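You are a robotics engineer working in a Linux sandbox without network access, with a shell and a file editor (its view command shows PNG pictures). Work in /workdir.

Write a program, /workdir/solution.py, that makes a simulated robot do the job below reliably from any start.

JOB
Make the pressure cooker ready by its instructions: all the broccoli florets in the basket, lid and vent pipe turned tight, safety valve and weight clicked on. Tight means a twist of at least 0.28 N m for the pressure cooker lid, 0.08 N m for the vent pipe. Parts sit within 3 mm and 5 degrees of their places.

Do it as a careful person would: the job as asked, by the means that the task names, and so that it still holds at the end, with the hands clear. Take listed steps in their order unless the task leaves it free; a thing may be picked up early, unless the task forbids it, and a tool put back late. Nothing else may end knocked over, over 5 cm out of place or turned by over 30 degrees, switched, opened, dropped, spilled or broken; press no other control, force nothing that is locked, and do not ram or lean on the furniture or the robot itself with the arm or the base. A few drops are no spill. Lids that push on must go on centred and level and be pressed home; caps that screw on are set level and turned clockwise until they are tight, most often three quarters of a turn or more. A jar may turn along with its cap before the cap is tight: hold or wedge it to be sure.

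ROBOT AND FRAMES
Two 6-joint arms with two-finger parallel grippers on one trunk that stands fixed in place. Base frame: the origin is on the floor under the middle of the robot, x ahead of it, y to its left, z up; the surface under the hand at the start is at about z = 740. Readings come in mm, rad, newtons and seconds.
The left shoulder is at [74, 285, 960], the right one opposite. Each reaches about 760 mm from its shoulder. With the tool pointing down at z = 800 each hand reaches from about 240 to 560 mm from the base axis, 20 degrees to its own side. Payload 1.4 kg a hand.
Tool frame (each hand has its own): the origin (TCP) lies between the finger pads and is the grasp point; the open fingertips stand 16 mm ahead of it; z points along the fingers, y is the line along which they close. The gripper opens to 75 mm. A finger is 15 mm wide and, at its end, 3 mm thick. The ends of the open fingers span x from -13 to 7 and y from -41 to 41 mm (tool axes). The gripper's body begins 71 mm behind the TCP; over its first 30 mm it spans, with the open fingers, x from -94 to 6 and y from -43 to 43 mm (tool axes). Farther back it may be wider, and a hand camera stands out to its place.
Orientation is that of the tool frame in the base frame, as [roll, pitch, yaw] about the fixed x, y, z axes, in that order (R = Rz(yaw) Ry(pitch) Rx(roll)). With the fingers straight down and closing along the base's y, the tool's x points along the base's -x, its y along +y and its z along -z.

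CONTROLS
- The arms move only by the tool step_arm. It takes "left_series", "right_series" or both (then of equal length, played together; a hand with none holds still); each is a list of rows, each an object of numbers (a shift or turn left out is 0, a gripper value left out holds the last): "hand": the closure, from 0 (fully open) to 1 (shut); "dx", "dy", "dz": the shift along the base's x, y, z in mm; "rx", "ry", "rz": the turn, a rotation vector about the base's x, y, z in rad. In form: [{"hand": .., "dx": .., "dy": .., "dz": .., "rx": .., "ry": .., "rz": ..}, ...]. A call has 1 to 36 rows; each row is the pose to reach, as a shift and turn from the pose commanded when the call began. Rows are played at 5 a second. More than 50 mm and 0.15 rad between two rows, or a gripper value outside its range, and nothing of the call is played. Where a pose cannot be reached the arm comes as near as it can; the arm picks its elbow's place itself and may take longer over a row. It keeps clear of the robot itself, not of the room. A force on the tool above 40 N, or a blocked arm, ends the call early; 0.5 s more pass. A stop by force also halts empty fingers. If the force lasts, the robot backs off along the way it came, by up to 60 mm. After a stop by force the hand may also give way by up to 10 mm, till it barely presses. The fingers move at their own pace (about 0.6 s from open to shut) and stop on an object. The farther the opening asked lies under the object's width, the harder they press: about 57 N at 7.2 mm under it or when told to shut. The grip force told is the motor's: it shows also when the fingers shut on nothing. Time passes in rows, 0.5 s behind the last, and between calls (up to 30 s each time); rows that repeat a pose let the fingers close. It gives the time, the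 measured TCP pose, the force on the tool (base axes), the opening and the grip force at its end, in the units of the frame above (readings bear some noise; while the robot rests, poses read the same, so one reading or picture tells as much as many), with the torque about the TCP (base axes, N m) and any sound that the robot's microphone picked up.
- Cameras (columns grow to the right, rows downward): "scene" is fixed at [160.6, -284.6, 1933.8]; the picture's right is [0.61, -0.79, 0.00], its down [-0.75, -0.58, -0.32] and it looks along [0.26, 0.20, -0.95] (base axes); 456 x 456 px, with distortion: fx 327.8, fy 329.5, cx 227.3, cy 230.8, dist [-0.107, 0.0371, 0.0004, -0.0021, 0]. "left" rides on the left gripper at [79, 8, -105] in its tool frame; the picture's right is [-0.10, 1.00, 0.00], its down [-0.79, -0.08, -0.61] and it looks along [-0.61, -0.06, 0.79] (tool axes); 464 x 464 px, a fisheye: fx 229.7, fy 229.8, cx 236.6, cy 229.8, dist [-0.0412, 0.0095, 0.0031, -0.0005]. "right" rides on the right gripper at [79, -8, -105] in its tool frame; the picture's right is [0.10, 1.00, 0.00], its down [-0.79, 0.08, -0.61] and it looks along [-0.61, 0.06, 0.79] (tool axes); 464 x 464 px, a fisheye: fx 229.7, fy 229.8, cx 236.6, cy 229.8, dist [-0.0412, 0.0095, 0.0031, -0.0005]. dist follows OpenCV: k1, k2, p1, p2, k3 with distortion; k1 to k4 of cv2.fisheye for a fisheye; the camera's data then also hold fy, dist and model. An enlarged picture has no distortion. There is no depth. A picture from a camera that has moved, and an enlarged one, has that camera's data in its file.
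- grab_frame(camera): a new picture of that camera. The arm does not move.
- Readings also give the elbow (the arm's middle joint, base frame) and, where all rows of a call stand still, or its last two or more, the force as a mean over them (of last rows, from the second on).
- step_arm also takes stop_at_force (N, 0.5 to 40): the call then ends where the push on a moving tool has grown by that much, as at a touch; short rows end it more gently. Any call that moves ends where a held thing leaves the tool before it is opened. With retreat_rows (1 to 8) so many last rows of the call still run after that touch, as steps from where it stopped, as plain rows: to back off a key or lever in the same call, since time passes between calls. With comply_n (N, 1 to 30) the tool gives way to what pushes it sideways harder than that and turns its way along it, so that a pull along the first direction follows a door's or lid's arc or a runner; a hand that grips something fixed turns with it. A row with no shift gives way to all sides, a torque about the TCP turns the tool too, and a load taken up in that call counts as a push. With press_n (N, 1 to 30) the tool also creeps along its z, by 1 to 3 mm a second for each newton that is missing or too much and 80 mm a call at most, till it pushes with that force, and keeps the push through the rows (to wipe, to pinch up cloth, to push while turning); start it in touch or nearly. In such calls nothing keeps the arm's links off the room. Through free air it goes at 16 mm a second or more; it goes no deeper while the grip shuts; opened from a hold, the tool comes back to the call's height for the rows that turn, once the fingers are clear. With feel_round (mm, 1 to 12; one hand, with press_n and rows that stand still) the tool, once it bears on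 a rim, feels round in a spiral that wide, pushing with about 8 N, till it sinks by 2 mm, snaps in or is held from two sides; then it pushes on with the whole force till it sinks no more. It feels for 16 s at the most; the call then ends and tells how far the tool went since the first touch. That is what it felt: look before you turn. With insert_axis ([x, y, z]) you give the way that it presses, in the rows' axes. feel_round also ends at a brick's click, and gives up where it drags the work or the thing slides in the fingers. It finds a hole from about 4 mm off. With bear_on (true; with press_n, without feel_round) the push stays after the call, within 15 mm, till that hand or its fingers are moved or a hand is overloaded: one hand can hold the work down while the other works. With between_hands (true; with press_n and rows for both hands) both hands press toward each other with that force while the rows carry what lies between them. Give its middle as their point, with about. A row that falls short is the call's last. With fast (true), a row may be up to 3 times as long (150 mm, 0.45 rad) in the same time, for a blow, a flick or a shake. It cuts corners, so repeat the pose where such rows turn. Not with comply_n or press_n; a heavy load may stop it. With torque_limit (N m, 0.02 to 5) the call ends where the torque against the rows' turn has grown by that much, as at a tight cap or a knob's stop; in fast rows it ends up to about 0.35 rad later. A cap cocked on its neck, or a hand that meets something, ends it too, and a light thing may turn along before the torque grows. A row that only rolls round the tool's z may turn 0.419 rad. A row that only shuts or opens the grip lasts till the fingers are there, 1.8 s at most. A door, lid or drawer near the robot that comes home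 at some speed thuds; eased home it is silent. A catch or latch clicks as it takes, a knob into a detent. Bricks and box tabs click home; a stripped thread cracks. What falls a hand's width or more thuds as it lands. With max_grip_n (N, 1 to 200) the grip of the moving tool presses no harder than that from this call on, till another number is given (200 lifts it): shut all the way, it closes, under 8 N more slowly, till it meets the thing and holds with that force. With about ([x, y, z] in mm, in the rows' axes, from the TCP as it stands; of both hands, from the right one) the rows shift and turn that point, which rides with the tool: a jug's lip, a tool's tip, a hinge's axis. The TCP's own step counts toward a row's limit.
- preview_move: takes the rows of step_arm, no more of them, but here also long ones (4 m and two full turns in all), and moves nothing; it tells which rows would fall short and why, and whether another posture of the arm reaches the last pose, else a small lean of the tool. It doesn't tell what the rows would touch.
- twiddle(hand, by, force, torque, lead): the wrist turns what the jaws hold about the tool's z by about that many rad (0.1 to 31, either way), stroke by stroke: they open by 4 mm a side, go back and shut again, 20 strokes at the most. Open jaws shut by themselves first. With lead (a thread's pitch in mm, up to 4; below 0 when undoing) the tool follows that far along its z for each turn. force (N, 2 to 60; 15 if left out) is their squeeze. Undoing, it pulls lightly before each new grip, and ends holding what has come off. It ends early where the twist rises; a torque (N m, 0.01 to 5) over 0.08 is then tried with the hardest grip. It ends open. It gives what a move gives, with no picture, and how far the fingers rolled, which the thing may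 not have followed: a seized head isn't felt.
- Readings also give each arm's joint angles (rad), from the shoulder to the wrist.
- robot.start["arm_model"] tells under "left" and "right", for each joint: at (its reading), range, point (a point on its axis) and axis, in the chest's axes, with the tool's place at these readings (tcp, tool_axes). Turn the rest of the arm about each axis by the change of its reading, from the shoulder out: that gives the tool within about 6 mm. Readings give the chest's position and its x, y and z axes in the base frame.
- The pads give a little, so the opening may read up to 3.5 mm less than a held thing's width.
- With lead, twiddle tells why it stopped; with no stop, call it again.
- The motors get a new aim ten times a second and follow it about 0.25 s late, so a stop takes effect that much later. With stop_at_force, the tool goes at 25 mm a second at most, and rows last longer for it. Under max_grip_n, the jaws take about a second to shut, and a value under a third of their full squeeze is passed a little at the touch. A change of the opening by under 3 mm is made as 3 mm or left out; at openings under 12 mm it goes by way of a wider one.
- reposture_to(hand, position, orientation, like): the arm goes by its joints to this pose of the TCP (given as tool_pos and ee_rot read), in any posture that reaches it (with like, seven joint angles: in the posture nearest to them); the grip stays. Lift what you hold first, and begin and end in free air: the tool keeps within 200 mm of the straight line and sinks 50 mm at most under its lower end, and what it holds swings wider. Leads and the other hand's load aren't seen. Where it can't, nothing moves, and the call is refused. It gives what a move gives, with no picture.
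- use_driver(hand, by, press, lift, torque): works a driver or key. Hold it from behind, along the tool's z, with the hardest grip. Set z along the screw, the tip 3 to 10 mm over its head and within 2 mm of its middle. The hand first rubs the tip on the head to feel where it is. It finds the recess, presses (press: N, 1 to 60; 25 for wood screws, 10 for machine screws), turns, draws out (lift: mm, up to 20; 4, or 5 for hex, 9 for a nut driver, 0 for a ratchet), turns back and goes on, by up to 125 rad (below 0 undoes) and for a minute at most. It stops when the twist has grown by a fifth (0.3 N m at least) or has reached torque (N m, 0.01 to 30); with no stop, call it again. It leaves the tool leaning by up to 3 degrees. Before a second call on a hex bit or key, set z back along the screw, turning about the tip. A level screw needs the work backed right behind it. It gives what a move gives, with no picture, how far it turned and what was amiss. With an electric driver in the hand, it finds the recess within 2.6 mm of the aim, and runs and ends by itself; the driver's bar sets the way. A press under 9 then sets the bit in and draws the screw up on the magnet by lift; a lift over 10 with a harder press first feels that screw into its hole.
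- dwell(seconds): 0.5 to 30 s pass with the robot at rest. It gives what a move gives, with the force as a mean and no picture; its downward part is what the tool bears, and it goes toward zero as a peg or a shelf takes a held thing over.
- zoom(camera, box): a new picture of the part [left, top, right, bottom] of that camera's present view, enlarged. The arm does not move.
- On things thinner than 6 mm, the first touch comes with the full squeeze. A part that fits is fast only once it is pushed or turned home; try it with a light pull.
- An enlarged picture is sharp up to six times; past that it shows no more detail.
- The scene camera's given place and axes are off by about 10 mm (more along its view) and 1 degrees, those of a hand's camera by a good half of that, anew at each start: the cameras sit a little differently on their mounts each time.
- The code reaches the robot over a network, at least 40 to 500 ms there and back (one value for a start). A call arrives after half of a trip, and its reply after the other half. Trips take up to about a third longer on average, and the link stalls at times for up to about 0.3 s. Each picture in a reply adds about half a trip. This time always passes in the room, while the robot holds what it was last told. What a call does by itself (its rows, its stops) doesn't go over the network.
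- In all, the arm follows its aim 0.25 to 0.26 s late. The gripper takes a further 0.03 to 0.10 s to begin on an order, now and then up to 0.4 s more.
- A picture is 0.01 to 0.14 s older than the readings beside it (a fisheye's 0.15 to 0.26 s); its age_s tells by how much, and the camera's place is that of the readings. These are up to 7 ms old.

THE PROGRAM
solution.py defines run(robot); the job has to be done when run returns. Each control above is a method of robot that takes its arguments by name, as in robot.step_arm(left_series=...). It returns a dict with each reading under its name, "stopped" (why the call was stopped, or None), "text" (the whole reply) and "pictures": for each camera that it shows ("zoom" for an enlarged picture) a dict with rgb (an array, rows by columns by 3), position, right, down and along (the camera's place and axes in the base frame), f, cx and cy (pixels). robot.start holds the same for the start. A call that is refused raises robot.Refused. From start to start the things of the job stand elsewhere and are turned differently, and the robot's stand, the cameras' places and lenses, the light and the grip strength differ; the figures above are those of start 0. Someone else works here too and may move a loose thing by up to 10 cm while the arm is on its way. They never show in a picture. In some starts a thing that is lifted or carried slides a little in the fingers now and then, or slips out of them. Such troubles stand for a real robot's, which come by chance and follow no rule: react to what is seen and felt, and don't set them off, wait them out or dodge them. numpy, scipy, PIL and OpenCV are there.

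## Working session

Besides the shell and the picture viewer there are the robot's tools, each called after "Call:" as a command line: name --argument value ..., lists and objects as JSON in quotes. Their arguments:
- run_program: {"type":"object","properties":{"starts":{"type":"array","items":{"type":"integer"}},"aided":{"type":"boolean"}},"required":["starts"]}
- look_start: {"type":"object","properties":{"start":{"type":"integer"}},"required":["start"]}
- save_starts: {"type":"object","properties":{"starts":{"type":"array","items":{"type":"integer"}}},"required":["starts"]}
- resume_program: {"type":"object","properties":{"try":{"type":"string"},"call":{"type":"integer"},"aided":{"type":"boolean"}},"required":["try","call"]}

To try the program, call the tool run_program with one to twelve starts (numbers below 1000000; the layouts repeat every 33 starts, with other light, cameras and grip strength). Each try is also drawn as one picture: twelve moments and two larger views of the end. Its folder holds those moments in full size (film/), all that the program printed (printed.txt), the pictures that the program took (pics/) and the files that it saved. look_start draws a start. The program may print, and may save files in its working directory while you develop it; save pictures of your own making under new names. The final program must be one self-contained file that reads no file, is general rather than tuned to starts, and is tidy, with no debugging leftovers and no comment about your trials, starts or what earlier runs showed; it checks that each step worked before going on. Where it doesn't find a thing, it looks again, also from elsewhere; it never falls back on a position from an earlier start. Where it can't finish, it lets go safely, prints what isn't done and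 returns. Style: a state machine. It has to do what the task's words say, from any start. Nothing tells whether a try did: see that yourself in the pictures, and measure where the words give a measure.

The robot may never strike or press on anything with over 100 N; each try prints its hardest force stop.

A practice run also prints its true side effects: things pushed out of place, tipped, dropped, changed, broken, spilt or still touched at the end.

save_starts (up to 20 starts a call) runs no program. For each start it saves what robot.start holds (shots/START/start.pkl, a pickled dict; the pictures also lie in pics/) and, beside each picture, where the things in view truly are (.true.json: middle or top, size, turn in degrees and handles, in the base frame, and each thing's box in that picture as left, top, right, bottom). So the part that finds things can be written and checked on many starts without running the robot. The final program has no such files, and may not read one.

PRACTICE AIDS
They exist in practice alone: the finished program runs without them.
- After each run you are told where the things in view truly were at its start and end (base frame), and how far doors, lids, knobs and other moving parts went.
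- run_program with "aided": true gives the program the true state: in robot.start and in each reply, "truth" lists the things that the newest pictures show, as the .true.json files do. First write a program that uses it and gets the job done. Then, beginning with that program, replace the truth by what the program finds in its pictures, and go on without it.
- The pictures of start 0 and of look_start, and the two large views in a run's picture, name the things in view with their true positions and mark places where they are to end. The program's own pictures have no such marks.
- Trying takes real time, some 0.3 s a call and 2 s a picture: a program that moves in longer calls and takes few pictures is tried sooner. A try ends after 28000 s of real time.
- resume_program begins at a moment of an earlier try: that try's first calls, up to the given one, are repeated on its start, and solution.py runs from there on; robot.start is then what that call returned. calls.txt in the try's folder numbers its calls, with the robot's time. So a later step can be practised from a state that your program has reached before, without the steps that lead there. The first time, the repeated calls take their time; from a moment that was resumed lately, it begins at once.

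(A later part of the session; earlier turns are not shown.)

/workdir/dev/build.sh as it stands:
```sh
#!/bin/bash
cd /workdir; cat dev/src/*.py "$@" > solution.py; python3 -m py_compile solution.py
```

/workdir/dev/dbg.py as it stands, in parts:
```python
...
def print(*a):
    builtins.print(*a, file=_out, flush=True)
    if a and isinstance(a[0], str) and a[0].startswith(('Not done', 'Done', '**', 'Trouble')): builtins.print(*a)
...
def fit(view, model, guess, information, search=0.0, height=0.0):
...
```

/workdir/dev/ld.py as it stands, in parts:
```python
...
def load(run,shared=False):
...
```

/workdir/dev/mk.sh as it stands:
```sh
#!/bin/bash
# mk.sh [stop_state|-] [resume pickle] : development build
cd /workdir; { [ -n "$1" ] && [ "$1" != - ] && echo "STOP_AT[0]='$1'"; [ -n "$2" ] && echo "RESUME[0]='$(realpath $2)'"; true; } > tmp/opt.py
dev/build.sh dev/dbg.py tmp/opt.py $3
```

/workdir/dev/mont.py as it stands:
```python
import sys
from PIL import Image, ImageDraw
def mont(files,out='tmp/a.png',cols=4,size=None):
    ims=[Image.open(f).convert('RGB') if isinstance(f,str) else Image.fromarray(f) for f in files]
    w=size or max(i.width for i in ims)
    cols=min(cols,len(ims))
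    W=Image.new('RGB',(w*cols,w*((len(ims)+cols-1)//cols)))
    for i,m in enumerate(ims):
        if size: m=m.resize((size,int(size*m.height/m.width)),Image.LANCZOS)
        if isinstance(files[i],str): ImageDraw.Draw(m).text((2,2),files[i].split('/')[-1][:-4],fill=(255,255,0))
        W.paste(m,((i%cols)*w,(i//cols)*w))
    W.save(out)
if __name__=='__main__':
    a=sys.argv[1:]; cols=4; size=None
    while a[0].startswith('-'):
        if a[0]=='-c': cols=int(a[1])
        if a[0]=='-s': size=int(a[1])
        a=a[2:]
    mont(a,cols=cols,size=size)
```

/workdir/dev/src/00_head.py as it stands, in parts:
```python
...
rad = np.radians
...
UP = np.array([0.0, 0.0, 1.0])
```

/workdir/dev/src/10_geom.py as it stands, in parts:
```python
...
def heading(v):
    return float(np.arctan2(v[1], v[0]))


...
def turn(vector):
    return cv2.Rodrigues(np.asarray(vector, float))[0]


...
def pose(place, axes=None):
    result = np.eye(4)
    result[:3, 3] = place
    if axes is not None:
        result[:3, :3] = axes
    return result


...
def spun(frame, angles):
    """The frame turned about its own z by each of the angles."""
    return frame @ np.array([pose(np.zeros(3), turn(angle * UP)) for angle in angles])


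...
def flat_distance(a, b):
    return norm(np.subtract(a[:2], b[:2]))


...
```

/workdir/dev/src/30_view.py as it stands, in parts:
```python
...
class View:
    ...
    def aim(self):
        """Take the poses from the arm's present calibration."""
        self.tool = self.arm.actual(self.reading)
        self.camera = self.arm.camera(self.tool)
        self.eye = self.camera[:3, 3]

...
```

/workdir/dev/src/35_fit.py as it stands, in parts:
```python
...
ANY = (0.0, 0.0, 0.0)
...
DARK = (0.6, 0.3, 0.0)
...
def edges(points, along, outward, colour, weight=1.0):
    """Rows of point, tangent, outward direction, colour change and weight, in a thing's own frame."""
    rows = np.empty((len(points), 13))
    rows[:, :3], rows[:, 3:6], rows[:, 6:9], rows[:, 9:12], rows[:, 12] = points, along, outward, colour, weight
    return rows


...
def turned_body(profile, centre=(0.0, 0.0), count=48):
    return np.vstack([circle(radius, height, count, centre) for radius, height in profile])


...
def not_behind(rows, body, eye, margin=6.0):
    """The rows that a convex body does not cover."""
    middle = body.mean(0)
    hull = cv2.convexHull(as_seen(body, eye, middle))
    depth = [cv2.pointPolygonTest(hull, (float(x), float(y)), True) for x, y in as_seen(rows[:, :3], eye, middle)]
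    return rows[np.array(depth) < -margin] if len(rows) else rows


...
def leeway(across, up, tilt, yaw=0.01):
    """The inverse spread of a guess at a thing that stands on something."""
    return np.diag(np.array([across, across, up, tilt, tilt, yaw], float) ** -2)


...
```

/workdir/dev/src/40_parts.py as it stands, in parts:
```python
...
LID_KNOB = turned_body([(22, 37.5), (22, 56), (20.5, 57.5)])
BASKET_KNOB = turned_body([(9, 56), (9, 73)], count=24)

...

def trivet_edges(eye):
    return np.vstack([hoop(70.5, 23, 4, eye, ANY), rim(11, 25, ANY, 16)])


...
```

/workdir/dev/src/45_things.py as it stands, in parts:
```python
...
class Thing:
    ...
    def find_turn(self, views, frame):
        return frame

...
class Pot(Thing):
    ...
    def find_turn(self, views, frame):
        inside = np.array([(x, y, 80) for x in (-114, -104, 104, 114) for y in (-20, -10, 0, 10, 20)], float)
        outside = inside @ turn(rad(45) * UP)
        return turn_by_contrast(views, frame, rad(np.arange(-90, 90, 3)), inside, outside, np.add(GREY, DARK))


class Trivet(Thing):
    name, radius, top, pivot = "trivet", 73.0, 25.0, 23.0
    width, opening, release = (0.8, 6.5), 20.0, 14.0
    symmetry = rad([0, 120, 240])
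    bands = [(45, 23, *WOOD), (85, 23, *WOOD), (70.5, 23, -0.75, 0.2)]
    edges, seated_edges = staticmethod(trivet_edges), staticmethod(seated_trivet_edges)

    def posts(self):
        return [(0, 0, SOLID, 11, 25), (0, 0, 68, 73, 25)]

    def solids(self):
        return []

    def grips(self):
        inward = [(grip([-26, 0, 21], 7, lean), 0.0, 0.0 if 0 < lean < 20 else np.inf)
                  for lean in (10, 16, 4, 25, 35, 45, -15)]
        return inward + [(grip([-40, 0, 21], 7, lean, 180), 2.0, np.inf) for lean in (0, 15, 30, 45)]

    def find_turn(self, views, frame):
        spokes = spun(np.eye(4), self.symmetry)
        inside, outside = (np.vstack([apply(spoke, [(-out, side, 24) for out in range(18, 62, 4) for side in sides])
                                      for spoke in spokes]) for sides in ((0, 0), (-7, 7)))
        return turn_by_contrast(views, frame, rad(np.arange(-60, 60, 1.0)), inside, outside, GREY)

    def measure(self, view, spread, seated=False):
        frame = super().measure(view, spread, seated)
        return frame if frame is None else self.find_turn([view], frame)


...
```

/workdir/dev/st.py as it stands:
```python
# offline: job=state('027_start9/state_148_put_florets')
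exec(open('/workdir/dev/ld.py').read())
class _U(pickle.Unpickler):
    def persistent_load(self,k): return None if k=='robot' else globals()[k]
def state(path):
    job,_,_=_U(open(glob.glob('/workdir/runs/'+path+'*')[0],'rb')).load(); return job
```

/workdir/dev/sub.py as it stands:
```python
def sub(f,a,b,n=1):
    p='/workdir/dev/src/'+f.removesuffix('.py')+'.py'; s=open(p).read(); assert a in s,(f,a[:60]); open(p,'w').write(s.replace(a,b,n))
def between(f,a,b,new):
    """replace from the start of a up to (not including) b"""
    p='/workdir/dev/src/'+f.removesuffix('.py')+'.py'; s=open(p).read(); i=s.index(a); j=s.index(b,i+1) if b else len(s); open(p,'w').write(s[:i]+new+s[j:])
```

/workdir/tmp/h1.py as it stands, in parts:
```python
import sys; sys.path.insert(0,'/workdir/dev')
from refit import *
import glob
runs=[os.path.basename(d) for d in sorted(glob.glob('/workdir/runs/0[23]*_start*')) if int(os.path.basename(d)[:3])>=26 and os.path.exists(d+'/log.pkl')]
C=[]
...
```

View /workdir/tmp/a.png

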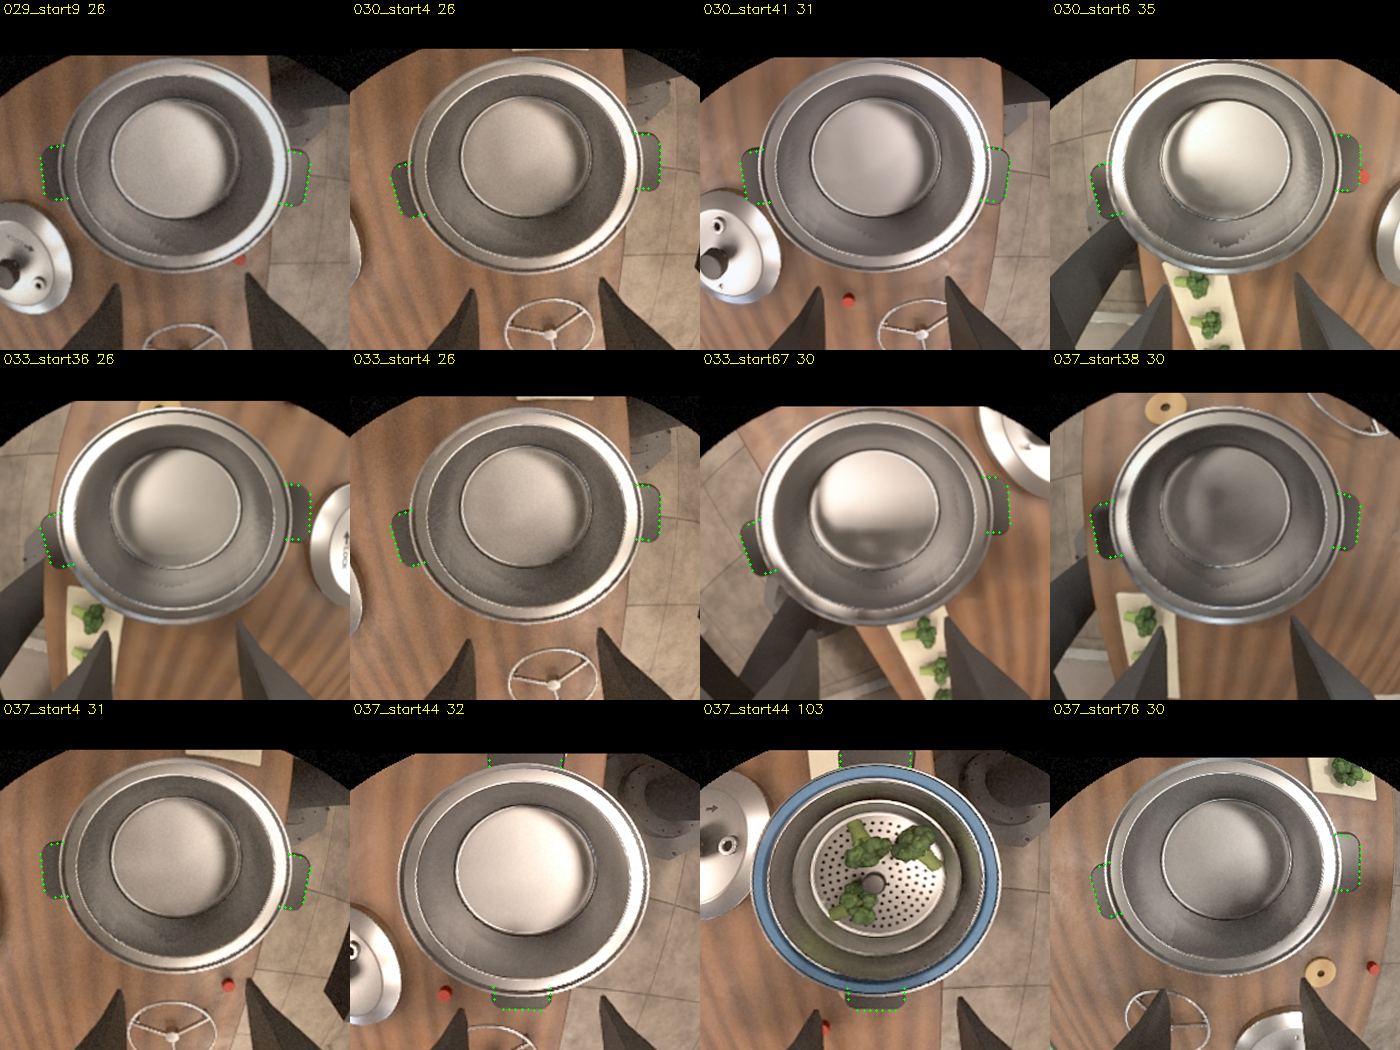

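```bash
cd /workdir && cat > tmp/h2.py <<'E'
import sys; sys.path.insert(0,'/workdir/dev')
from refit import *
import glob
runs=[os.path.basename(d) for d in sorted(glob.glob('/workdir/runs/0[23]*_start*')) if int(os.path.basename(d)[:3])>=29 and os.path.exists(d+'/log.pkl')]
C=[]
for r in runs:
    L=load(r); n=0
    for i,e in enumerate(L):
        fs=[f for f in e['fits'] if f['name']=='pot' and f['score']>.5]
        ts=[t for t in e['truth'] or [] if t['name'].endswith('pot')]
        if fs and ts and flat_distance(e['v'].eye,fs[0]['frame'][:3,3])<60 and e['opening']>70:
            n+=1
            if n%2==1: C.append((r,i,e['v'],fs[0]['frame'],ts[0]['yaw']))
print(len(C))
def model(col):
    rows=[]
    for s in(-1,1):
        rows.append(edges(np.array([(s*122,y,87) for y in range(-18,19,4)],float),(0,1,0),(s,0,0),col))
        for t in(-1,1): rows.append(edges(np.array([(s*x,t*26,87) for x in range(103,117,3)],float),(1,0,0),(0,t,0),col))
    return np.vstack(rows)
for name,col in (('any',ANY),('dark',DARK)):
    M=model(col); errs=[];marg=[]
    for r,i,v,f,yaw in C:
        fits=[fit(v,lambda eye:M,fr,leeway(1.5,1,.005,.06)) for fr in spun(f,rad(np.arange(0,180,6)))]
        sc=np.array([x.score*x.seen**.5 for x in fits]); e=np.array([(np.degrees(heading(x.frame[:,0]))-yaw+90)%180-90 for x in fits])
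        errs.append(e[sc.argmax()]); marg.append((sc[abs(e)<8].max(),sc[abs(e)>15].max()))
    errs=np.array(errs);marg=np.array(marg)
    print(name,'bad',[(C[k][0],C[k][1],round(errs[k])) for k in np.flatnonzero(abs(errs)>8)],'rms',np.sqrt(np.median(errs**2)),'true min',marg[:,0].min(),np.median(marg[:,0]),'false max',marg[:,1].max(),'min margin',(marg[:,0]-marg[:,1]).min())
E
time python3 tmp/h2.py
```

```text
64
any bad [] rms 0.615929782271197 true min 0.4524467268818735 0.6235724283191902 false max 0.3402466531981551 min margin 0.18250180480209593
dark bad [] rms 1.1202371650572582 true min 0.3818301616302297 0.5794278841186968 false max 0.2628085745437594 min margin 0.23102292064630567
real	0m25.550s
user	0m24.630s
sys	0m0.440s
```

```bash
cd /workdir && cat dev/ld.py; sed -n 1,50p dev/src/30_view.py
```

```text
import sys, pickle, glob; sys.path.insert(0,'/workdir'); sys.path.insert(0,'/workdir/dev')
import numpy as np, cv2
np.set_printoptions(precision=2, suppress=True, linewidth=200)
for f in sorted(glob.glob('/workdir/dev/src/*.py')): exec(compile(open(f).read(),f,'exec'))
from mont import mont
class FakeArm(Arm):
    reading=None; opening=None
    def __init__(self,side,mount,errors=None):
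        self.side=side; self.reach=Reach([60,300 if side=='left' else -300,960]); self.mount=mount; self.errors=np.zeros(14) if errors is None else errors
def load(run,shared=False):
    L=pickle.load(open('/workdir/runs/%s/log.pkl'%run,'rb')); arms={}
    for e in L:
        if 'pic' not in e: continue
        e['pic']['rgb']=cv2.imdecode(e['pic']['rgb'],1); e['run']=run
        a=arms.setdefault(e['side'],FakeArm(e['side'],e['mount'])) if shared else FakeArm(e['side'],e['mount'],e.get('errors'))
        a.reading=e['tool']; a.opening=e['opening']; e['arm']=a
        e['v']=View(e['pic'],a)
    return L
def truths(L):
    T={}
    for e in L:
        for t in e['truth'] or []: T[(t['name'].split()[-1] if 'board' not in t['name'] else t['name'].split()[1],tuple(t['centre']))]=t
    return T
def dots(im,v,X,col=(0,255,0),S=1):
    for u in v.project(X):
        if np.all(np.abs(u)<5000):
            u=np.round((u+.5)*S-.5).astype(int)
            if 0<=u[0]<im.shape[1] and 0<=u[1]<im.shape[0]: im[u[1],u[0]]=col
def bright(rgb,S=1):
    im=cv2.resize(rgb,None,fx=S,fy=S,interpolation=cv2.INTER_CUBIC) if S!=1 else rgb
    return (255*(im/255.)**.7).astype(np.uint8)


# ---------------------------------------------------------------- pictures

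class View:
    """One picture of a hand camera, with the camera's and the tool's pose at that moment."""

    def __init__(self, picture, arm):
        self.rgb = np.asarray(picture["rgb"])
        self.size = self.rgb.shape[0]
        self.focal = np.array([picture["f"], picture.get("fy", picture["f"])], float)
        self.centre = np.array([picture["cx"], picture["cy"]], float)
        self.fisheye = np.array(picture["dist"], float) if picture.get("model") == "fisheye" else None
        self.arm, self.reading, self.opening = arm, arm.reading, arm.opening
        self.aim()

    def aim(self):
        """Take the poses from the arm's present calibration."""
        self.tool = self.arm.actual(self.reading)
        self.camera = self.arm.camera(self.tool)
        self.eye = self.camera[:3, 3]

    def spread(self, angle):
        square = angle * angle
        k = self.fisheye
        return 1 + square * (k[0] + square * (k[1] + square * (k[2] + square * k[3])))

    def project(self, points):
        local = (np.asarray(points, float) - self.eye) @ self.camera[:3, :3]
        if self.fisheye is None:
            flat = local[..., :2] / np.maximum(local[..., 2:], 1.0)
        else:
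            off = np.linalg.norm(local[..., :2], axis=-1, keepdims=True) + 1e-9
            angle = np.arctan2(off, local[..., 2:])
            flat = local[..., :2] / off * angle * self.spread(angle)
        return flat * self.focal + self.centre

    def rays(self, pixels):
        flat = (np.asarray(pixels, float) - self.centre) / self.focal
        if self.fisheye is None:
            local = np.concatenate([flat, np.ones_like(flat[..., :1])], -1)
        else:
            off = np.linalg.norm(flat, axis=-1, keepdims=True) + 1e-9
            angle = off
            for _ in range(6):
                angle = off / self.spread(angle)
            local = np.concatenate([flat / off * np.sin(angle), np.cos(angle)], -1)
        return unit(local) @ self.camera[:3, :3].T

    def on_level(self, pixels, height):
```

```bash
cd /workdir && cat > tmp/ed.py <<'E'
import sys; sys.path.insert(0,'/workdir/dev')
from sub import *
sub('40_parts','''def trivet_edges(eye):''','''def handle_edges(eye):
    rows = [edges([(122 * end, y, 87) for y in range(-18, 19, 4)], (0, 1, 0), (end, 0, 0), DARK) for end in (-1, 1)]
    rows += [edges([(x * end, 26 * side, 87) for x in range(103, 117, 3)], (1, 0, 0), (0, side, 0), DARK)
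             for end in (-1, 1) for side in (-1, 1)]
    return not_behind(np.vstack(rows), POT_BODY, eye)


def trivet_edges(eye):''')
sub('40_parts','''BASKET_KNOB =''','''POT_BODY = turned_body([(80, 0), (92, 114)], count=24)
BASKET_KNOB =''')
between('45_things','''        inside = np.array([(x, y, 80) for x in (-114''','''

class Trivet''','''        frames = spun(frame, rad(np.arange(-90, 90, 6)))
        fits = [[fit(view, handle_edges, one, leeway(2, 1, 0.005, 0.04)) for view in views] for one in frames]
        return frames[np.argmax([sum(found.score * found.seen ** 0.5 for found in some) for some in fits])]
''')
E
cat dev/sub.py; python3 tmp/ed.py; grep -n -A6 "def find_turn" dev/src/45_things.py | sed -n 8,20p
cat > tmp/h3.py <<'E'
exec(open('/workdir/dev/st.py').read())
import os,time
for d in sorted(glob.glob('runs/0[23]*_start*')):
    r=os.path.basename(d)
    if int(r[:3])<29 or not glob.glob(d+'/state_*_draw_lid.pkl'): continue
    L=load(r); job=state(r+'/'+os.path.basename(sorted(glob.glob(d+'/state_*_draw_lid.pkl'))[0]))
    views=[]
    for e in L:
        if e['tag']=='look_around' and e['v'].fisheye is not None:
            a=job.left if e['side']=='left' else job.right
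            e['arm'].mount,e['arm'].errors,e['arm'].reach=a.mount,a.errors,a.reach; e['v'].aim(); views.append(e['v'])
    yaw=[t for e in L for t in e['truth'] or [] if t['name'].endswith('pot')][0]['yaw']
    t=time.time(); f=job.pot.find_turn(views,pose(job.pot.place,turn(.5*UP)))
    print(r,round((np.degrees(heading(f[:,0]))-yaw+90)%180-90),round(time.time()-t,1),end=' | ')
E
python3 tmp/h3.py
```

```text
def sub(f,a,b,n=1):
    p='/workdir/dev/src/'+f.removesuffix('.py')+'.py'; s=open(p).read(); assert a in s,(f,a[:60]); open(p,'w').write(s.replace(a,b,n))
def between(f,a,b,new):
    """replace from the start of a up to (not including) b"""
    p='/workdir/dev/src/'+f.removesuffix('.py')+'.py'; s=open(p).read(); i=s.index(a); j=s.index(b,i+1) if b else len(s); open(p,'w').write(s[:i]+new+s[j:])
--
156:    def find_turn(self, views, frame):
157-        frames = spun(frame, rad(np.arange(-90, 90, 6)))
158-        fits = [[fit(view, handle_edges, one, leeway(2, 1, 0.005, 0.04)) for view in views] for one in frames]
159-        return frames[np.argmax([sum(found.score * found.seen ** 0.5 for found in some) for some in fits])]
160-
161-
162-class Trivet(Thing):
--
180:    def find_turn(self, views, frame):
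181-        spokes = spun(np.eye(4), self.symmetry)
182-        inside, outside = (np.vstack([apply(spoke, [(-out, side, 24) for out in range(18, 62, 4) for side in sides])
183-                                      for spoke in spokes]) for sides in ((0, 0), (-7, 7)))Traceback (most recent call last):
  File "/workdir/tmp/h3.py", line 13, in <module>
    t=time.time(); f=job.pot.find_turn(views,pose(job.pot.place,turn(.5*UP)))
                     ~~~~~~~~~~~~~~~~~^^^^^^^^^^^^^^^^^^^^^^^^^^^^^^^^^^^^^^^
  File "/workdir/dev/src/45_things.py", line 158, in find_turn
    fits = [[fit(view, handle_edges, one, leeway(2, 1, 0.005, 0.04)) for view in views] for one in frames]
             ~~~^^^^^^^^^^^^^^^^^^^^^^^^^^^^^^^^^^^^^^^^^^^^^^^^^^^^
  File "/workdir/dev/src/35_fit.py", line 192, in fit
    rough = [refine(start, (3.0, 2.0, 1.3)) for start in starts]
             ~~~~~~^^^^^^^^^^^^^^^^^^^^^^^^
  File "/workdir/dev/src/35_fit.py", line 158, in refine
    edge, change, off = probe(frame, int(3 * width) + 3), np.zeros(6), offset(frame)
                        ~~~~~^^^^^^^^^^^^^^^^^^^^^^^^^^^
  File "/workdir/dev/src/35_fit.py", line 147, in probe
    return Probe(view, rows, frame, reach, apply(frame, height * UP))
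  File "/workdir/dev/src/35_fit.py", line 98, in __init__
    values = sum(view.sample(view.sharp, across + step * along[:, None]) for step in (-1.5, 0, 1.5)) / 3
             ~~~^^^^^^^^^^^^^^^^^^^^^^^^^^^^^^^^^^^^^^^^^^^^^^^^^^^^^^^^^^^^^^^^^^^^^^^^^^^^^^^^^^^^
  File "/workdir/dev/src/35_fit.py", line 98, in <genexpr>
    values = sum(view.sample(view.sharp, across + step * along[:, None]) for step in (-1.5, 0, 1.5)) / 3
                 ~~~~~~~~~~~^^^^^^^^^^^^^^^^^^^^^^^^^^^^^^^^^^^^^^^^^^^^
  File "/workdir/dev/src/30_view.py", line 57, in sample
    values = cv2.remap(image, flat[..., 0], flat[..., 1], cv2.INTER_LINEAR, borderMode=cv2.BORDER_REPLICATE)
cv2.error: OpenCV(4.12.0) /io/opencv/modules/imgproc/src/imgwarp.cpp:1703: error: (-215:Assertion failed) !_map1.empty() in function 'remap'
```

```bash
cd /workdir && cat > tmp/ed.py <<'E'
import sys; sys.path.insert(0,'/workdir/dev')
from sub import *
sub('40_parts','''    return not_behind(np.vstack(rows), POT_BODY, eye)''','''    return np.vstack(rows)''')
sub('40_parts','''POT_BODY = turned_body([(80, 0), (92, 114)], count=24)
''','')
E
python3 tmp/ed.py; python3 tmp/h3.py
```

```text
029_start40 -1 1.2 | 029_start9 -1 1.3 | 030_start4 -1 1.3 | 030_start41 -1 1.3 | 030_start6 -2 1.3 | 030_start67 -1 1.3 | 031_start11 5 1.2 | 031_start35 -3 1.2 | 031_start67 -1 1.2 | 032_start11 5 1.3 | 033_start36 -1 1.4 | 033_start4 -1 1.4 | 033_start44 5 1.4 | 033_start67 -1 1.3 | 036_start44 5 1.3 | 036_start77 5 1.3 | 037_start38 -4 1.3 | 037_start4 5 1.4 | 037_start44 5 1.3 | 037_start76 1 1.4 | 
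```

```bash
cd /workdir && sed -i 's/rad(np.arange(-90, 90, 6)))$/rad(np.arange(-90, 90, 4)))/; s/leeway(2, 1, 0.005, 0.04)/leeway(2, 1, 0.005, 0.03)/' dev/src/45_things.py && python3 tmp/h3.py && dev/mk.sh - && python3 -c "import solution"
```

```text
029_start40 -3 2.0 | 029_start9 -3 1.9 | 030_start4 -3 1.9 | 030_start41 -3 2.0 | 030_start6 -6 1.9 | 030_start67 -3 1.9 | 031_start11 5 1.9 | 031_start35 -5 2.0 | 031_start67 -3 1.9 | 032_start11 5 2.1 | 033_start36 -3 1.9 | 033_start4 -3 2.0 | 033_start44 5 1.9 | 033_start67 -3 1.8 | 036_start44 5 1.8 | 036_start77 5 1.8 | 037_start38 0 1.8 | 037_start4 -3 1.9 | 037_start44 5 1.9 | 037_start76 5 2.1 | 
```

Call:
run_program --starts '[12,13,14,15,16,17]' --aided true

```text
start 12: the program ran to its end; ended at 602 s after 330 calls; force stops 0; side effects: none; picture: runs/038_start12/film.png
truly, at the start (base frame, mm): pressure cooker pot middle [470.0, 60.0, 797.0], turned -90.0 degrees; steamer trivet middle [338.0, 285.0, 752.0], turned -88.0 degrees; steamer basket middle [335.0, -140.0, 777.0], turned -90.0 degrees; broccoli floret middle [280.0, 135.0, 768.0], turned -90.0 degrees; broccoli floret middle [280.0, 60.0, 769.0], turned -90.0 degrees; broccoli floret middle [280.0, -15.0, 768.0], turned -90.0 degrees; sealing ring middle [490.0, -295.0, 759.0], turned -90.0 degrees; pressure cooker lid middle [616.0, 422.0, 769.0], turned 139.0 degrees; safety valve middle [452.0, 228.0, 750.0], turned 115.0 degrees; vent pipe middle [270.0, -284.0, 748.0], turned -170.0 degrees; pressure weight middle [332.0, -335.0, 756.0], turned 70.0 degrees; cream prep board middle [285.0, 60.0, 744.0], turned -90.0 degrees; long drying board middle [490.0, -295.0, 747.0], turned -90.0 degrees; valve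 holder middle [310.0, 410.0, 744.0], turned -90.0 degrees
truly, at the end (base frame, mm): pressure cooker pot middle [404.0, 280.0, 797.0], turned 1.0 degrees; pressure cooker lid middle [404.0, 280.0, 874.0], turned 30.0 degrees; vent pipe middle [270.0, -284.0, 748.0], turned -170.0 degrees; pressure weight middle [332.0, -335.0, 756.0], turned 70.0 degrees; valve holder middle [310.0, 410.0, 744.0], turned -90.0 degrees; long drying board middle [490.0, -295.0, 747.0], turned -90.0 degrees
Trouble: there is no way to take the vent pipe.
Trouble: there is no way to take the vent pipe.
Trouble: there is no way to take the vent pipe.
Trouble: there is no way to take the vent pipe.
Not done: vent pipe turned tight, safety valve clicked on, weight clicked on

start 13: the program ran to its end; ended at 1150 s after 645 calls; force stops 0; side effects: none; picture: runs/038_start13/film.png
truly, at the start (base frame, mm): pressure cooker pot middle [620.0, -40.0, 797.0], turned -90.0 degrees; steamer trivet middle [475.0, 178.0, 752.0], turned -76.0 degrees; steamer basket middle [485.0, -240.0, 777.0], turned -90.0 degrees; broccoli floret middle [430.0, 35.0, 768.0], turned -90.0 degrees; broccoli floret middle [430.0, -40.0, 769.0], turned -90.0 degrees; broccoli floret middle [430.0, -115.0, 768.0], turned -90.0 degrees; sealing ring middle [627.0, -411.0, 759.0], turned -94.0 degrees; pressure cooker lid middle [669.0, 307.0, 769.0], turned -92.0 degrees; safety valve middle [509.0, 428.0, 750.0], turned -118.0 degrees; vent pipe middle [416.0, -415.0, 748.0], turned -137.0 degrees; pressure weight middle [491.0, -454.0, 756.0], turned 31.0 degrees; valve holder middle [460.0, 310.0, 744.0], turned -90.0 degrees; cream prep board middle [435.0, -40.0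, 744.0], turned -90.0 degrees
truly, at the end (base frame, mm): pressure cooker pot middle [420.0, 196.0, 797.0], turned -14.0 degrees; pressure cooker lid middle [420.0, 196.0, 874.0], turned 150.0 degrees; safety valve middle [465.0, 170.0, 882.0], turned 119.0 degrees; vent pipe middle [375.0, 221.0, 887.0], turned -137.0 degrees; pressure weight middle [375.0, 221.0, 903.0], turned -134.0 degrees; valve holder middle [460.0, 310.0, 744.0], turned -90.0 degrees
Trouble: the lid does not go down over the rim.
Trouble: the pot is not where it was.
Trouble: the lid does not go down over the rim.
Done.

start 14: the program ran to its end; ended at 1201 s after 535 calls; force stops 0; side effects: pc vent is still touched; picture: runs/038_start14/film.png
truly, at the start (base frame, mm): pressure cooker pot middle [551.0, 62.0, 797.0], turned 81.0 degrees; steamer trivet middle [317.0, 218.0, 752.0], turned -71.0 degrees; steamer basket middle [301.0, -209.0, 777.0], turned -85.0 degrees; broccoli floret middle [308.0, 81.0, 768.0], turned -94.0 degrees; broccoli floret middle [303.0, 6.0, 769.0], turned -94.0 degrees; broccoli floret middle [252.0, -53.0, 759.0], turned 152.0 degrees; sealing ring middle [495.0, -342.0, 759.0], turned -91.0 degrees; pressure cooker lid middle [624.0, 351.0, 769.0], turned 84.0 degrees; safety valve middle [339.0, 458.0, 750.0], turned 107.0 degrees; vent pipe middle [368.0, -410.0, 748.0], turned -89.0 degrees; pressure weight middle [295.0, -410.0, 756.0], turned 45.0 degrees; valve holder middle [310.0, 360.0, 744.0], turned -90.0 degrees; long drying board middle [495.0, -342.0, 747.0], turned -91.0 degrees; cream prep board middle [308.0, 6.0, 744.0], turned -94.0 degrees
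truly, at the end (base frame, mm): pressure cooker pot middle [382.0, 266.0, 797.0], turned -4.0 degrees; pressure cooker lid middle [382.0, 266.0, 874.0], turned 38.0 degrees; safety valve middle [339.0, 458.0, 750.0], turned 107.0 degrees; vent pipe middle [210.0, -450.0, 989.0], turned 134.0 degrees; pressure weight middle [295.0, -410.0, 756.0], turned 45.0 degrees; valve holder middle [310.0, 360.0, 744.0], turned -90.0 degrees; long drying board middle [496.0, -342.0, 747.0], turned -90.0 degrees
Trouble: the pot is not where it was.
Trouble: the pot is not where it was.
Trouble: the vent pipe could not be got hold of.
Trouble: the right arm was stopped: stopped in row 4 (right hand): the arm was blocked; the commanded pose is now the measured one.
Trouble: the right arm was stopped: it fell short by 27 mm.
Trouble: there is nowhere to set the vent pipe down.
Not done: vent pipe turned tight, safety valve clicked on, weight clicked on

start 15: the program ran to its end; ended at 1003 s after 603 calls; force stops 0; side effects: none; picture: runs/038_start15/film.png
truly, at the start (base frame, mm): pressure cooker pot middle [684.0, 57.0, 797.0], turned -84.0 degrees; steamer trivet middle [543.0, 377.0, 752.0], turned -79.0 degrees; steamer basket middle [485.0, -40.0, 777.0], turned -90.0 degrees; broccoli floret middle [453.0, 230.0, 768.0], turned -88.0 degrees; broccoli floret middle [411.0, 148.0, 765.0], turned -45.0 degrees; broccoli floret middle [459.0, 80.0, 768.0], turned -88.0 degrees; sealing ring middle [666.0, -195.0, 759.0], turned -83.0 degrees; pressure cooker lid middle [729.0, 595.0, 769.0], turned -102.0 degrees; safety valve middle [399.0, 445.0, 750.0], turned 86.0 degrees; vent pipe middle [490.0, -168.0, 748.0], turned 22.0 degrees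; pressure weight middle [544.0, -376.0, 756.0], turned -110.0 degrees; valve holder middle [460.0, 510.0, 744.0], turned -90.0 degrees; cream prep board middle [461.0, 155.0, 744.0], turned -88.0 degrees; long drying board middle [666.0, -195.0, 747.0], turned -83.0 degrees
truly, at the end (base frame, mm): pressure cooker pot middle [419.0, 391.0, 797.0], turned -172.0 degrees; pressure cooker lid middle [419.0, 391.0, 874.0], turned -179.0 degrees; safety valve middle [471.0, 392.0, 882.0], turned -18.0 degrees; vent pipe middle [367.0, 390.0, 887.0], turned -75.0 degrees; pressure weight middle [367.0, 390.0, 903.0], turned -3.0 degrees; valve holder middle [460.0, 510.0, 744.0], turned -90.0 degrees
Done.

start 16: the program ran to its end; ended at 1109 s after 634 calls; force stops 0; side effects: none; picture: runs/038_start16/film.png
truly, at the start (base frame, mm): pressure cooker pot middle [470.0, 160.0, 797.0], turned -90.0 degrees; steamer trivet middle [379.0, 384.0, 752.0], turned -85.0 degrees; steamer basket middle [335.0, -40.0, 777.0], turned -90.0 degrees; broccoli floret middle [280.0, 235.0, 768.0], turned -90.0 degrees; broccoli floret middle [260.0, 153.0, 769.0], turned -166.0 degrees; broccoli floret middle [298.0, 81.0, 768.0], turned 80.0 degrees; sealing ring middle [487.0, -209.0, 759.0], turned -95.0 degrees; pressure cooker lid middle [585.0, 516.0, 769.0], turned 85.0 degrees; safety valve middle [238.0, 406.0, 750.0], turned -16.0 degrees; vent pipe middle [280.0, -250.0, 748.0], turned -112.0 degrees; pressure weight middle [347.0, -158.0, 756.0], turned -123.0 degrees; cream prep board middle [285.0, 160.0, 744.0], turned -90.0 degrees; long drying board middle [487.0, -209.0, 747.0], turned -95.0 degrees; valve holder middle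 [310.0, 510.0, 744.0], turned -90.0 degrees
truly, at the end (base frame, mm): pressure cooker pot middle [406.0, 362.0, 797.0], turned -161.0 degrees; pressure cooker lid middle [406.0, 362.0, 874.0], turned -11.0 degrees; safety valve middle [355.0, 372.0, 882.0], turned -78.0 degrees; vent pipe middle [458.0, 353.0, 887.0], turned 122.0 degrees; pressure weight middle [458.0, 353.0, 903.0], turned -112.0 degrees; valve holder middle [310.0, 510.0, 744.0], turned -90.0 degrees; long drying board middle [488.0, -210.0, 747.0], turned -95.0 degrees; cream prep board middle [285.0, 160.0, 744.0], turned -90.0 degrees
Trouble: the pot is not where it was.
Trouble: the left arm was stopped: stopped in row 15 (left hand): the held thing left the tool; the commanded pose is now the measured one.
Done.

start 17: the program ran to its end; ended at 384 s after 205 calls; force stops 0; side effects: none; picture: runs/038_start17/film.png
truly, at the start (base frame, mm): pressure cooker pot middle [470.0, 160.0, 797.0], turned -90.0 degrees; steamer trivet middle [339.0, 379.0, 752.0], turned -75.0 degrees; steamer basket middle [335.0, -40.0, 777.0], turned -90.0 degrees; broccoli floret middle [280.0, 235.0, 768.0], turned -90.0 degrees; broccoli floret middle [243.0, 162.0, 764.0], turned 92.0 degrees; broccoli floret middle [299.0, 79.0, 768.0], turned -129.0 degrees; sealing ring middle [474.0, -216.0, 759.0], turned -83.0 degrees; pressure cooker lid middle [628.0, 424.0, 769.0], turned 9.0 degrees; safety valve middle [377.0, 660.0, 750.0], turned -154.0 degrees; vent pipe middle [226.0, -98.0, 748.0], turned 75.0 degrees; pressure weight middle [269.0, -258.0, 756.0], turned -79.0 degrees; cream prep board middle [285.0, 160.0, 744.0], turned -90.0 degrees; valve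 holder middle [310.0, 510.0, 744.0], turned -90.0 degrees; long drying board middle [474.0, -216.0, 747.0], turned -83.0 degrees
truly, at the end (base frame, mm): pressure cooker pot middle [421.0, 350.0, 797.0], turned -163.0 degrees; steamer basket middle [425.0, 349.0, 808.0], turned -32.0 degrees; broccoli floret middle [418.0, 318.0, 797.0], turned 43.0 degrees; broccoli floret middle [243.0, 163.0, 764.0], turned 90.0 degrees; broccoli floret middle [382.0, 346.0, 794.0], turned -84.0 degrees; sealing ring middle [474.0, -216.0, 759.0], turned -83.0 degrees; pressure cooker lid middle [628.0, 424.0, 769.0], turned 9.0 degrees; safety valve middle [377.0, 660.0, 750.0], turned -154.0 degrees; vent pipe middle [226.0, -98.0, 748.0], turned 75.0 degrees; pressure weight middle [269.0, -258.0, 756.0], turned -79.0 degrees; valve holder middle [310.0, 510.0, 744.0], turned -90.0 degrees; long drying board middle [474.0, -216.0, 747.0], turned -83.0 degrees; cream prep board middle [285.0, 160.0, 744.0], turned -90.0 degrees
Trouble: the left arm was stopped: stopped in row 9 (left hand): the held thing left the tool; the commanded pose is now the measured one.
Trouble: there is no way to take the floret.
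Trouble: there is no way to take the floret.
Trouble: there is no way to take the floret.
Not done: florets in the basket, sealing ring on the pot, lid on the pot, lid turned tight, vent pipe turned tight, safety valve clicked on, weight clicked on
```

```bash
cd /workdir; for s in 12 14 17; do echo "##### $s"; grep -v '^   #' runs/038_start$s/debug.txt | cut -c1-170 | tail -n +1 | awk -v s=$s '(s==12 && NR>0)' | tail -14; done; grep -v '^   #' runs/038_start14/debug.txt | cut -c1-200 | sed -n '/== put_pipe/,$p' | head -70
```

```text
##### 12
   plan vent pipe None
Trouble: there is no way to take the vent pipe.
== recover call 325 cpu 59
   lid [  0.   0. 104.] 0.44516469442297274 28.000288739577506
== put_pipe call 327 cpu 59
   plan vent pipe None
Trouble: there is no way to take the vent pipe.
== recover call 327 cpu 66
   lid [  0.    0.  104.1] 0.3687299088372387 27.99999396770525
== put_pipe call 329 cpu 66
   plan vent pipe None
Trouble: there is no way to take the vent pipe.
== finish call 329 cpu 73
Not done: vent pipe turned tight, safety valve clicked on, weight clicked on
##### 14
##### 17
== put_pipe call 345 cpu 50
   ~~ ['head pan, tilt: [0.023, 1.026]']
   ~~ ['head pan, tilt: [0.023, 1.026]']
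   plan vent pipe: right cost 27.3 lean 0 roll -61 spot (array([310. , -73. , 756.5]), 'lying')
   ~~ ['head pan, tilt: [0.023, 1.026]']
   ~~ ['head pan, tilt: [0.023, 1.026]']
   ~~ ['head pan, tilt: [0.023, 1.026]']
   ~~ ['head pan, tilt: [0.023, 1.026]']
   ~~ ['head pan, tilt: [0.023, 1.026]']
   ~~ ['head pan, tilt: [0.023, 1.026]']
   shut 7.8 force 51.2 moved [-0.6 -0.5 -0.7] F [ 1.2 -0.7 -0.5]
   ~~ ['head pan, tilt: [0.023, 1.026]']
   ~~ ['head pan, tilt: [0.023, 1.026]']
   ~~ ['head pan, tilt: [0.023, 1.026]']
   ~~ ['head pan, tilt: [0.023, 1.026]']
   ~~ ['head pan, tilt: [0.023, 1.026]']
   ~~ ['head pan, tilt: [0.023, 1.026]']
   ~~ ['head pan, tilt: [0.023, 1.026]']
   ~~ ['head pan, tilt: [0.023, 1.026]']
   plan vent pipe: left cost 16.7 lean 45 roll -35 spot (array([310., -57., 748.]), '')
   ~~ ['head pan, tilt: [0.023, 1.026]']
   ~~ ['head pan, tilt: [0.023, 1.026]']
   ~~ ['head pan, tilt: [0.023, 1.026]']
   ~~ ['head pan, tilt: [0.023, 1.026]']
   ~~ ['head pan, tilt: [0.023, 1.026]']
   ~~ ['head pan, tilt: [0.023, 1.026]']
   plan vent pipe: left cost 25.7 lean 45 roll -31 spot (array([310., -57., 748.]), '')
   ~~ ['head pan, tilt: [0.023, 1.026]']
   ~~ ['head pan, tilt: [0.023, 1.026]']
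   ~~ ['head pan, tilt: [0.023, 1.026]']
   ~~ ['head pan, tilt: [0.023, 1.026]']
   ~~ ['head pan, tilt: [0.023, 1.026]']
   ~~ ['head pan, tilt: [0.023, 1.026]']
   plan vent pipe: left cost 27.6 lean 0 roll -30 spot (array([375.3, 611.3, 748.5]), 'lying')
   ~~ ['head pan, tilt: [0.023, 1.026]']
   ~~ ['head pan, tilt: [0.023, 1.026]']
   ~~ ['head pan, tilt: [0.023, 1.026]']
   ~~ ['head pan, tilt: [0.023, 1.026]']
   ~~ ['head pan, tilt: [0.023, 1.026]']
   ~~ ['head pan, tilt: [0.023, 1.026]']
   plan vent pipe: right cost 29.4 lean 0 roll 44 spot (array([ 253.7, -176.3,  748.5]), 'lying')
   ~~ ['head pan, tilt: [0.023, 1.026]']
   ~~ ['head pan, tilt: [0.023, 1.026]']
   ~~ ['head pan, tilt: [0.023, 1.026]']
   ~~ ['head pan, tilt: [0.023, 1.026]']
   plan vent pipe: left cost 33.2 lean 45 roll -32 spot (array([310., -57., 748.]), '')
   ~~ ['head pan, tilt: [0.023, 1.026]']
   ~~ ['head pan, tilt: [0.023, 1.026]']
   ~~ ['head pan, tilt: [0.023, 1.026]']
   ~~ ['head pan, tilt: [0.023, 1.026]']
   ~~ ['head pan, tilt: [0.023, 1.026]']
   ~~ ['head pan, tilt: [0.023, 1.026]']
   plan vent pipe: left cost 35.7 lean 0 roll -30 spot (array([375.3, 611.3, 748.5]), 'lying')
   ~~ ['head pan, tilt: [0.023, 1.026]']
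   ~~ ['head pan, tilt: [0.023, 1.026]']
   ~~ ['head pan, tilt: [0.023, 1.026]']
   ~~ ['head pan, tilt: [0.023, 1.026]']
   ~~ ['head pan, tilt: [0.023, 1.026]']
   plan vent pipe: right cost 36.4 lean 0 roll 43 spot (array([ 253.7, -176.3,  748.5]), 'lying')
   ~~ ['head pan, tilt: [0.023, 1.026]']
   ~~ ['head pan, tilt: [0.023, 1.026]']
   ~~ ['head pan, tilt: [0.023, 1.026]']
   ~~ ['head pan, tilt: [0.023, 1.026]']
   ~~ ['head pan, tilt: [0.023, 1.026]']
   plan vent pipe: left cost 41.2 lean 45 roll -32 spot (array([310., -57., 748.]), '')
   ~~ ['head pan, tilt: [0.023, 1.026]']
   ~~ ['head pan, tilt: [0.023, 1.026]']
   ~~ ['head pan, tilt: [0.023, 1.026]']
   ~~ ['head pan, tilt: [0.023, 1.026]']
   ~~ ['head pan, tilt: [0.023, 1.026]']
```

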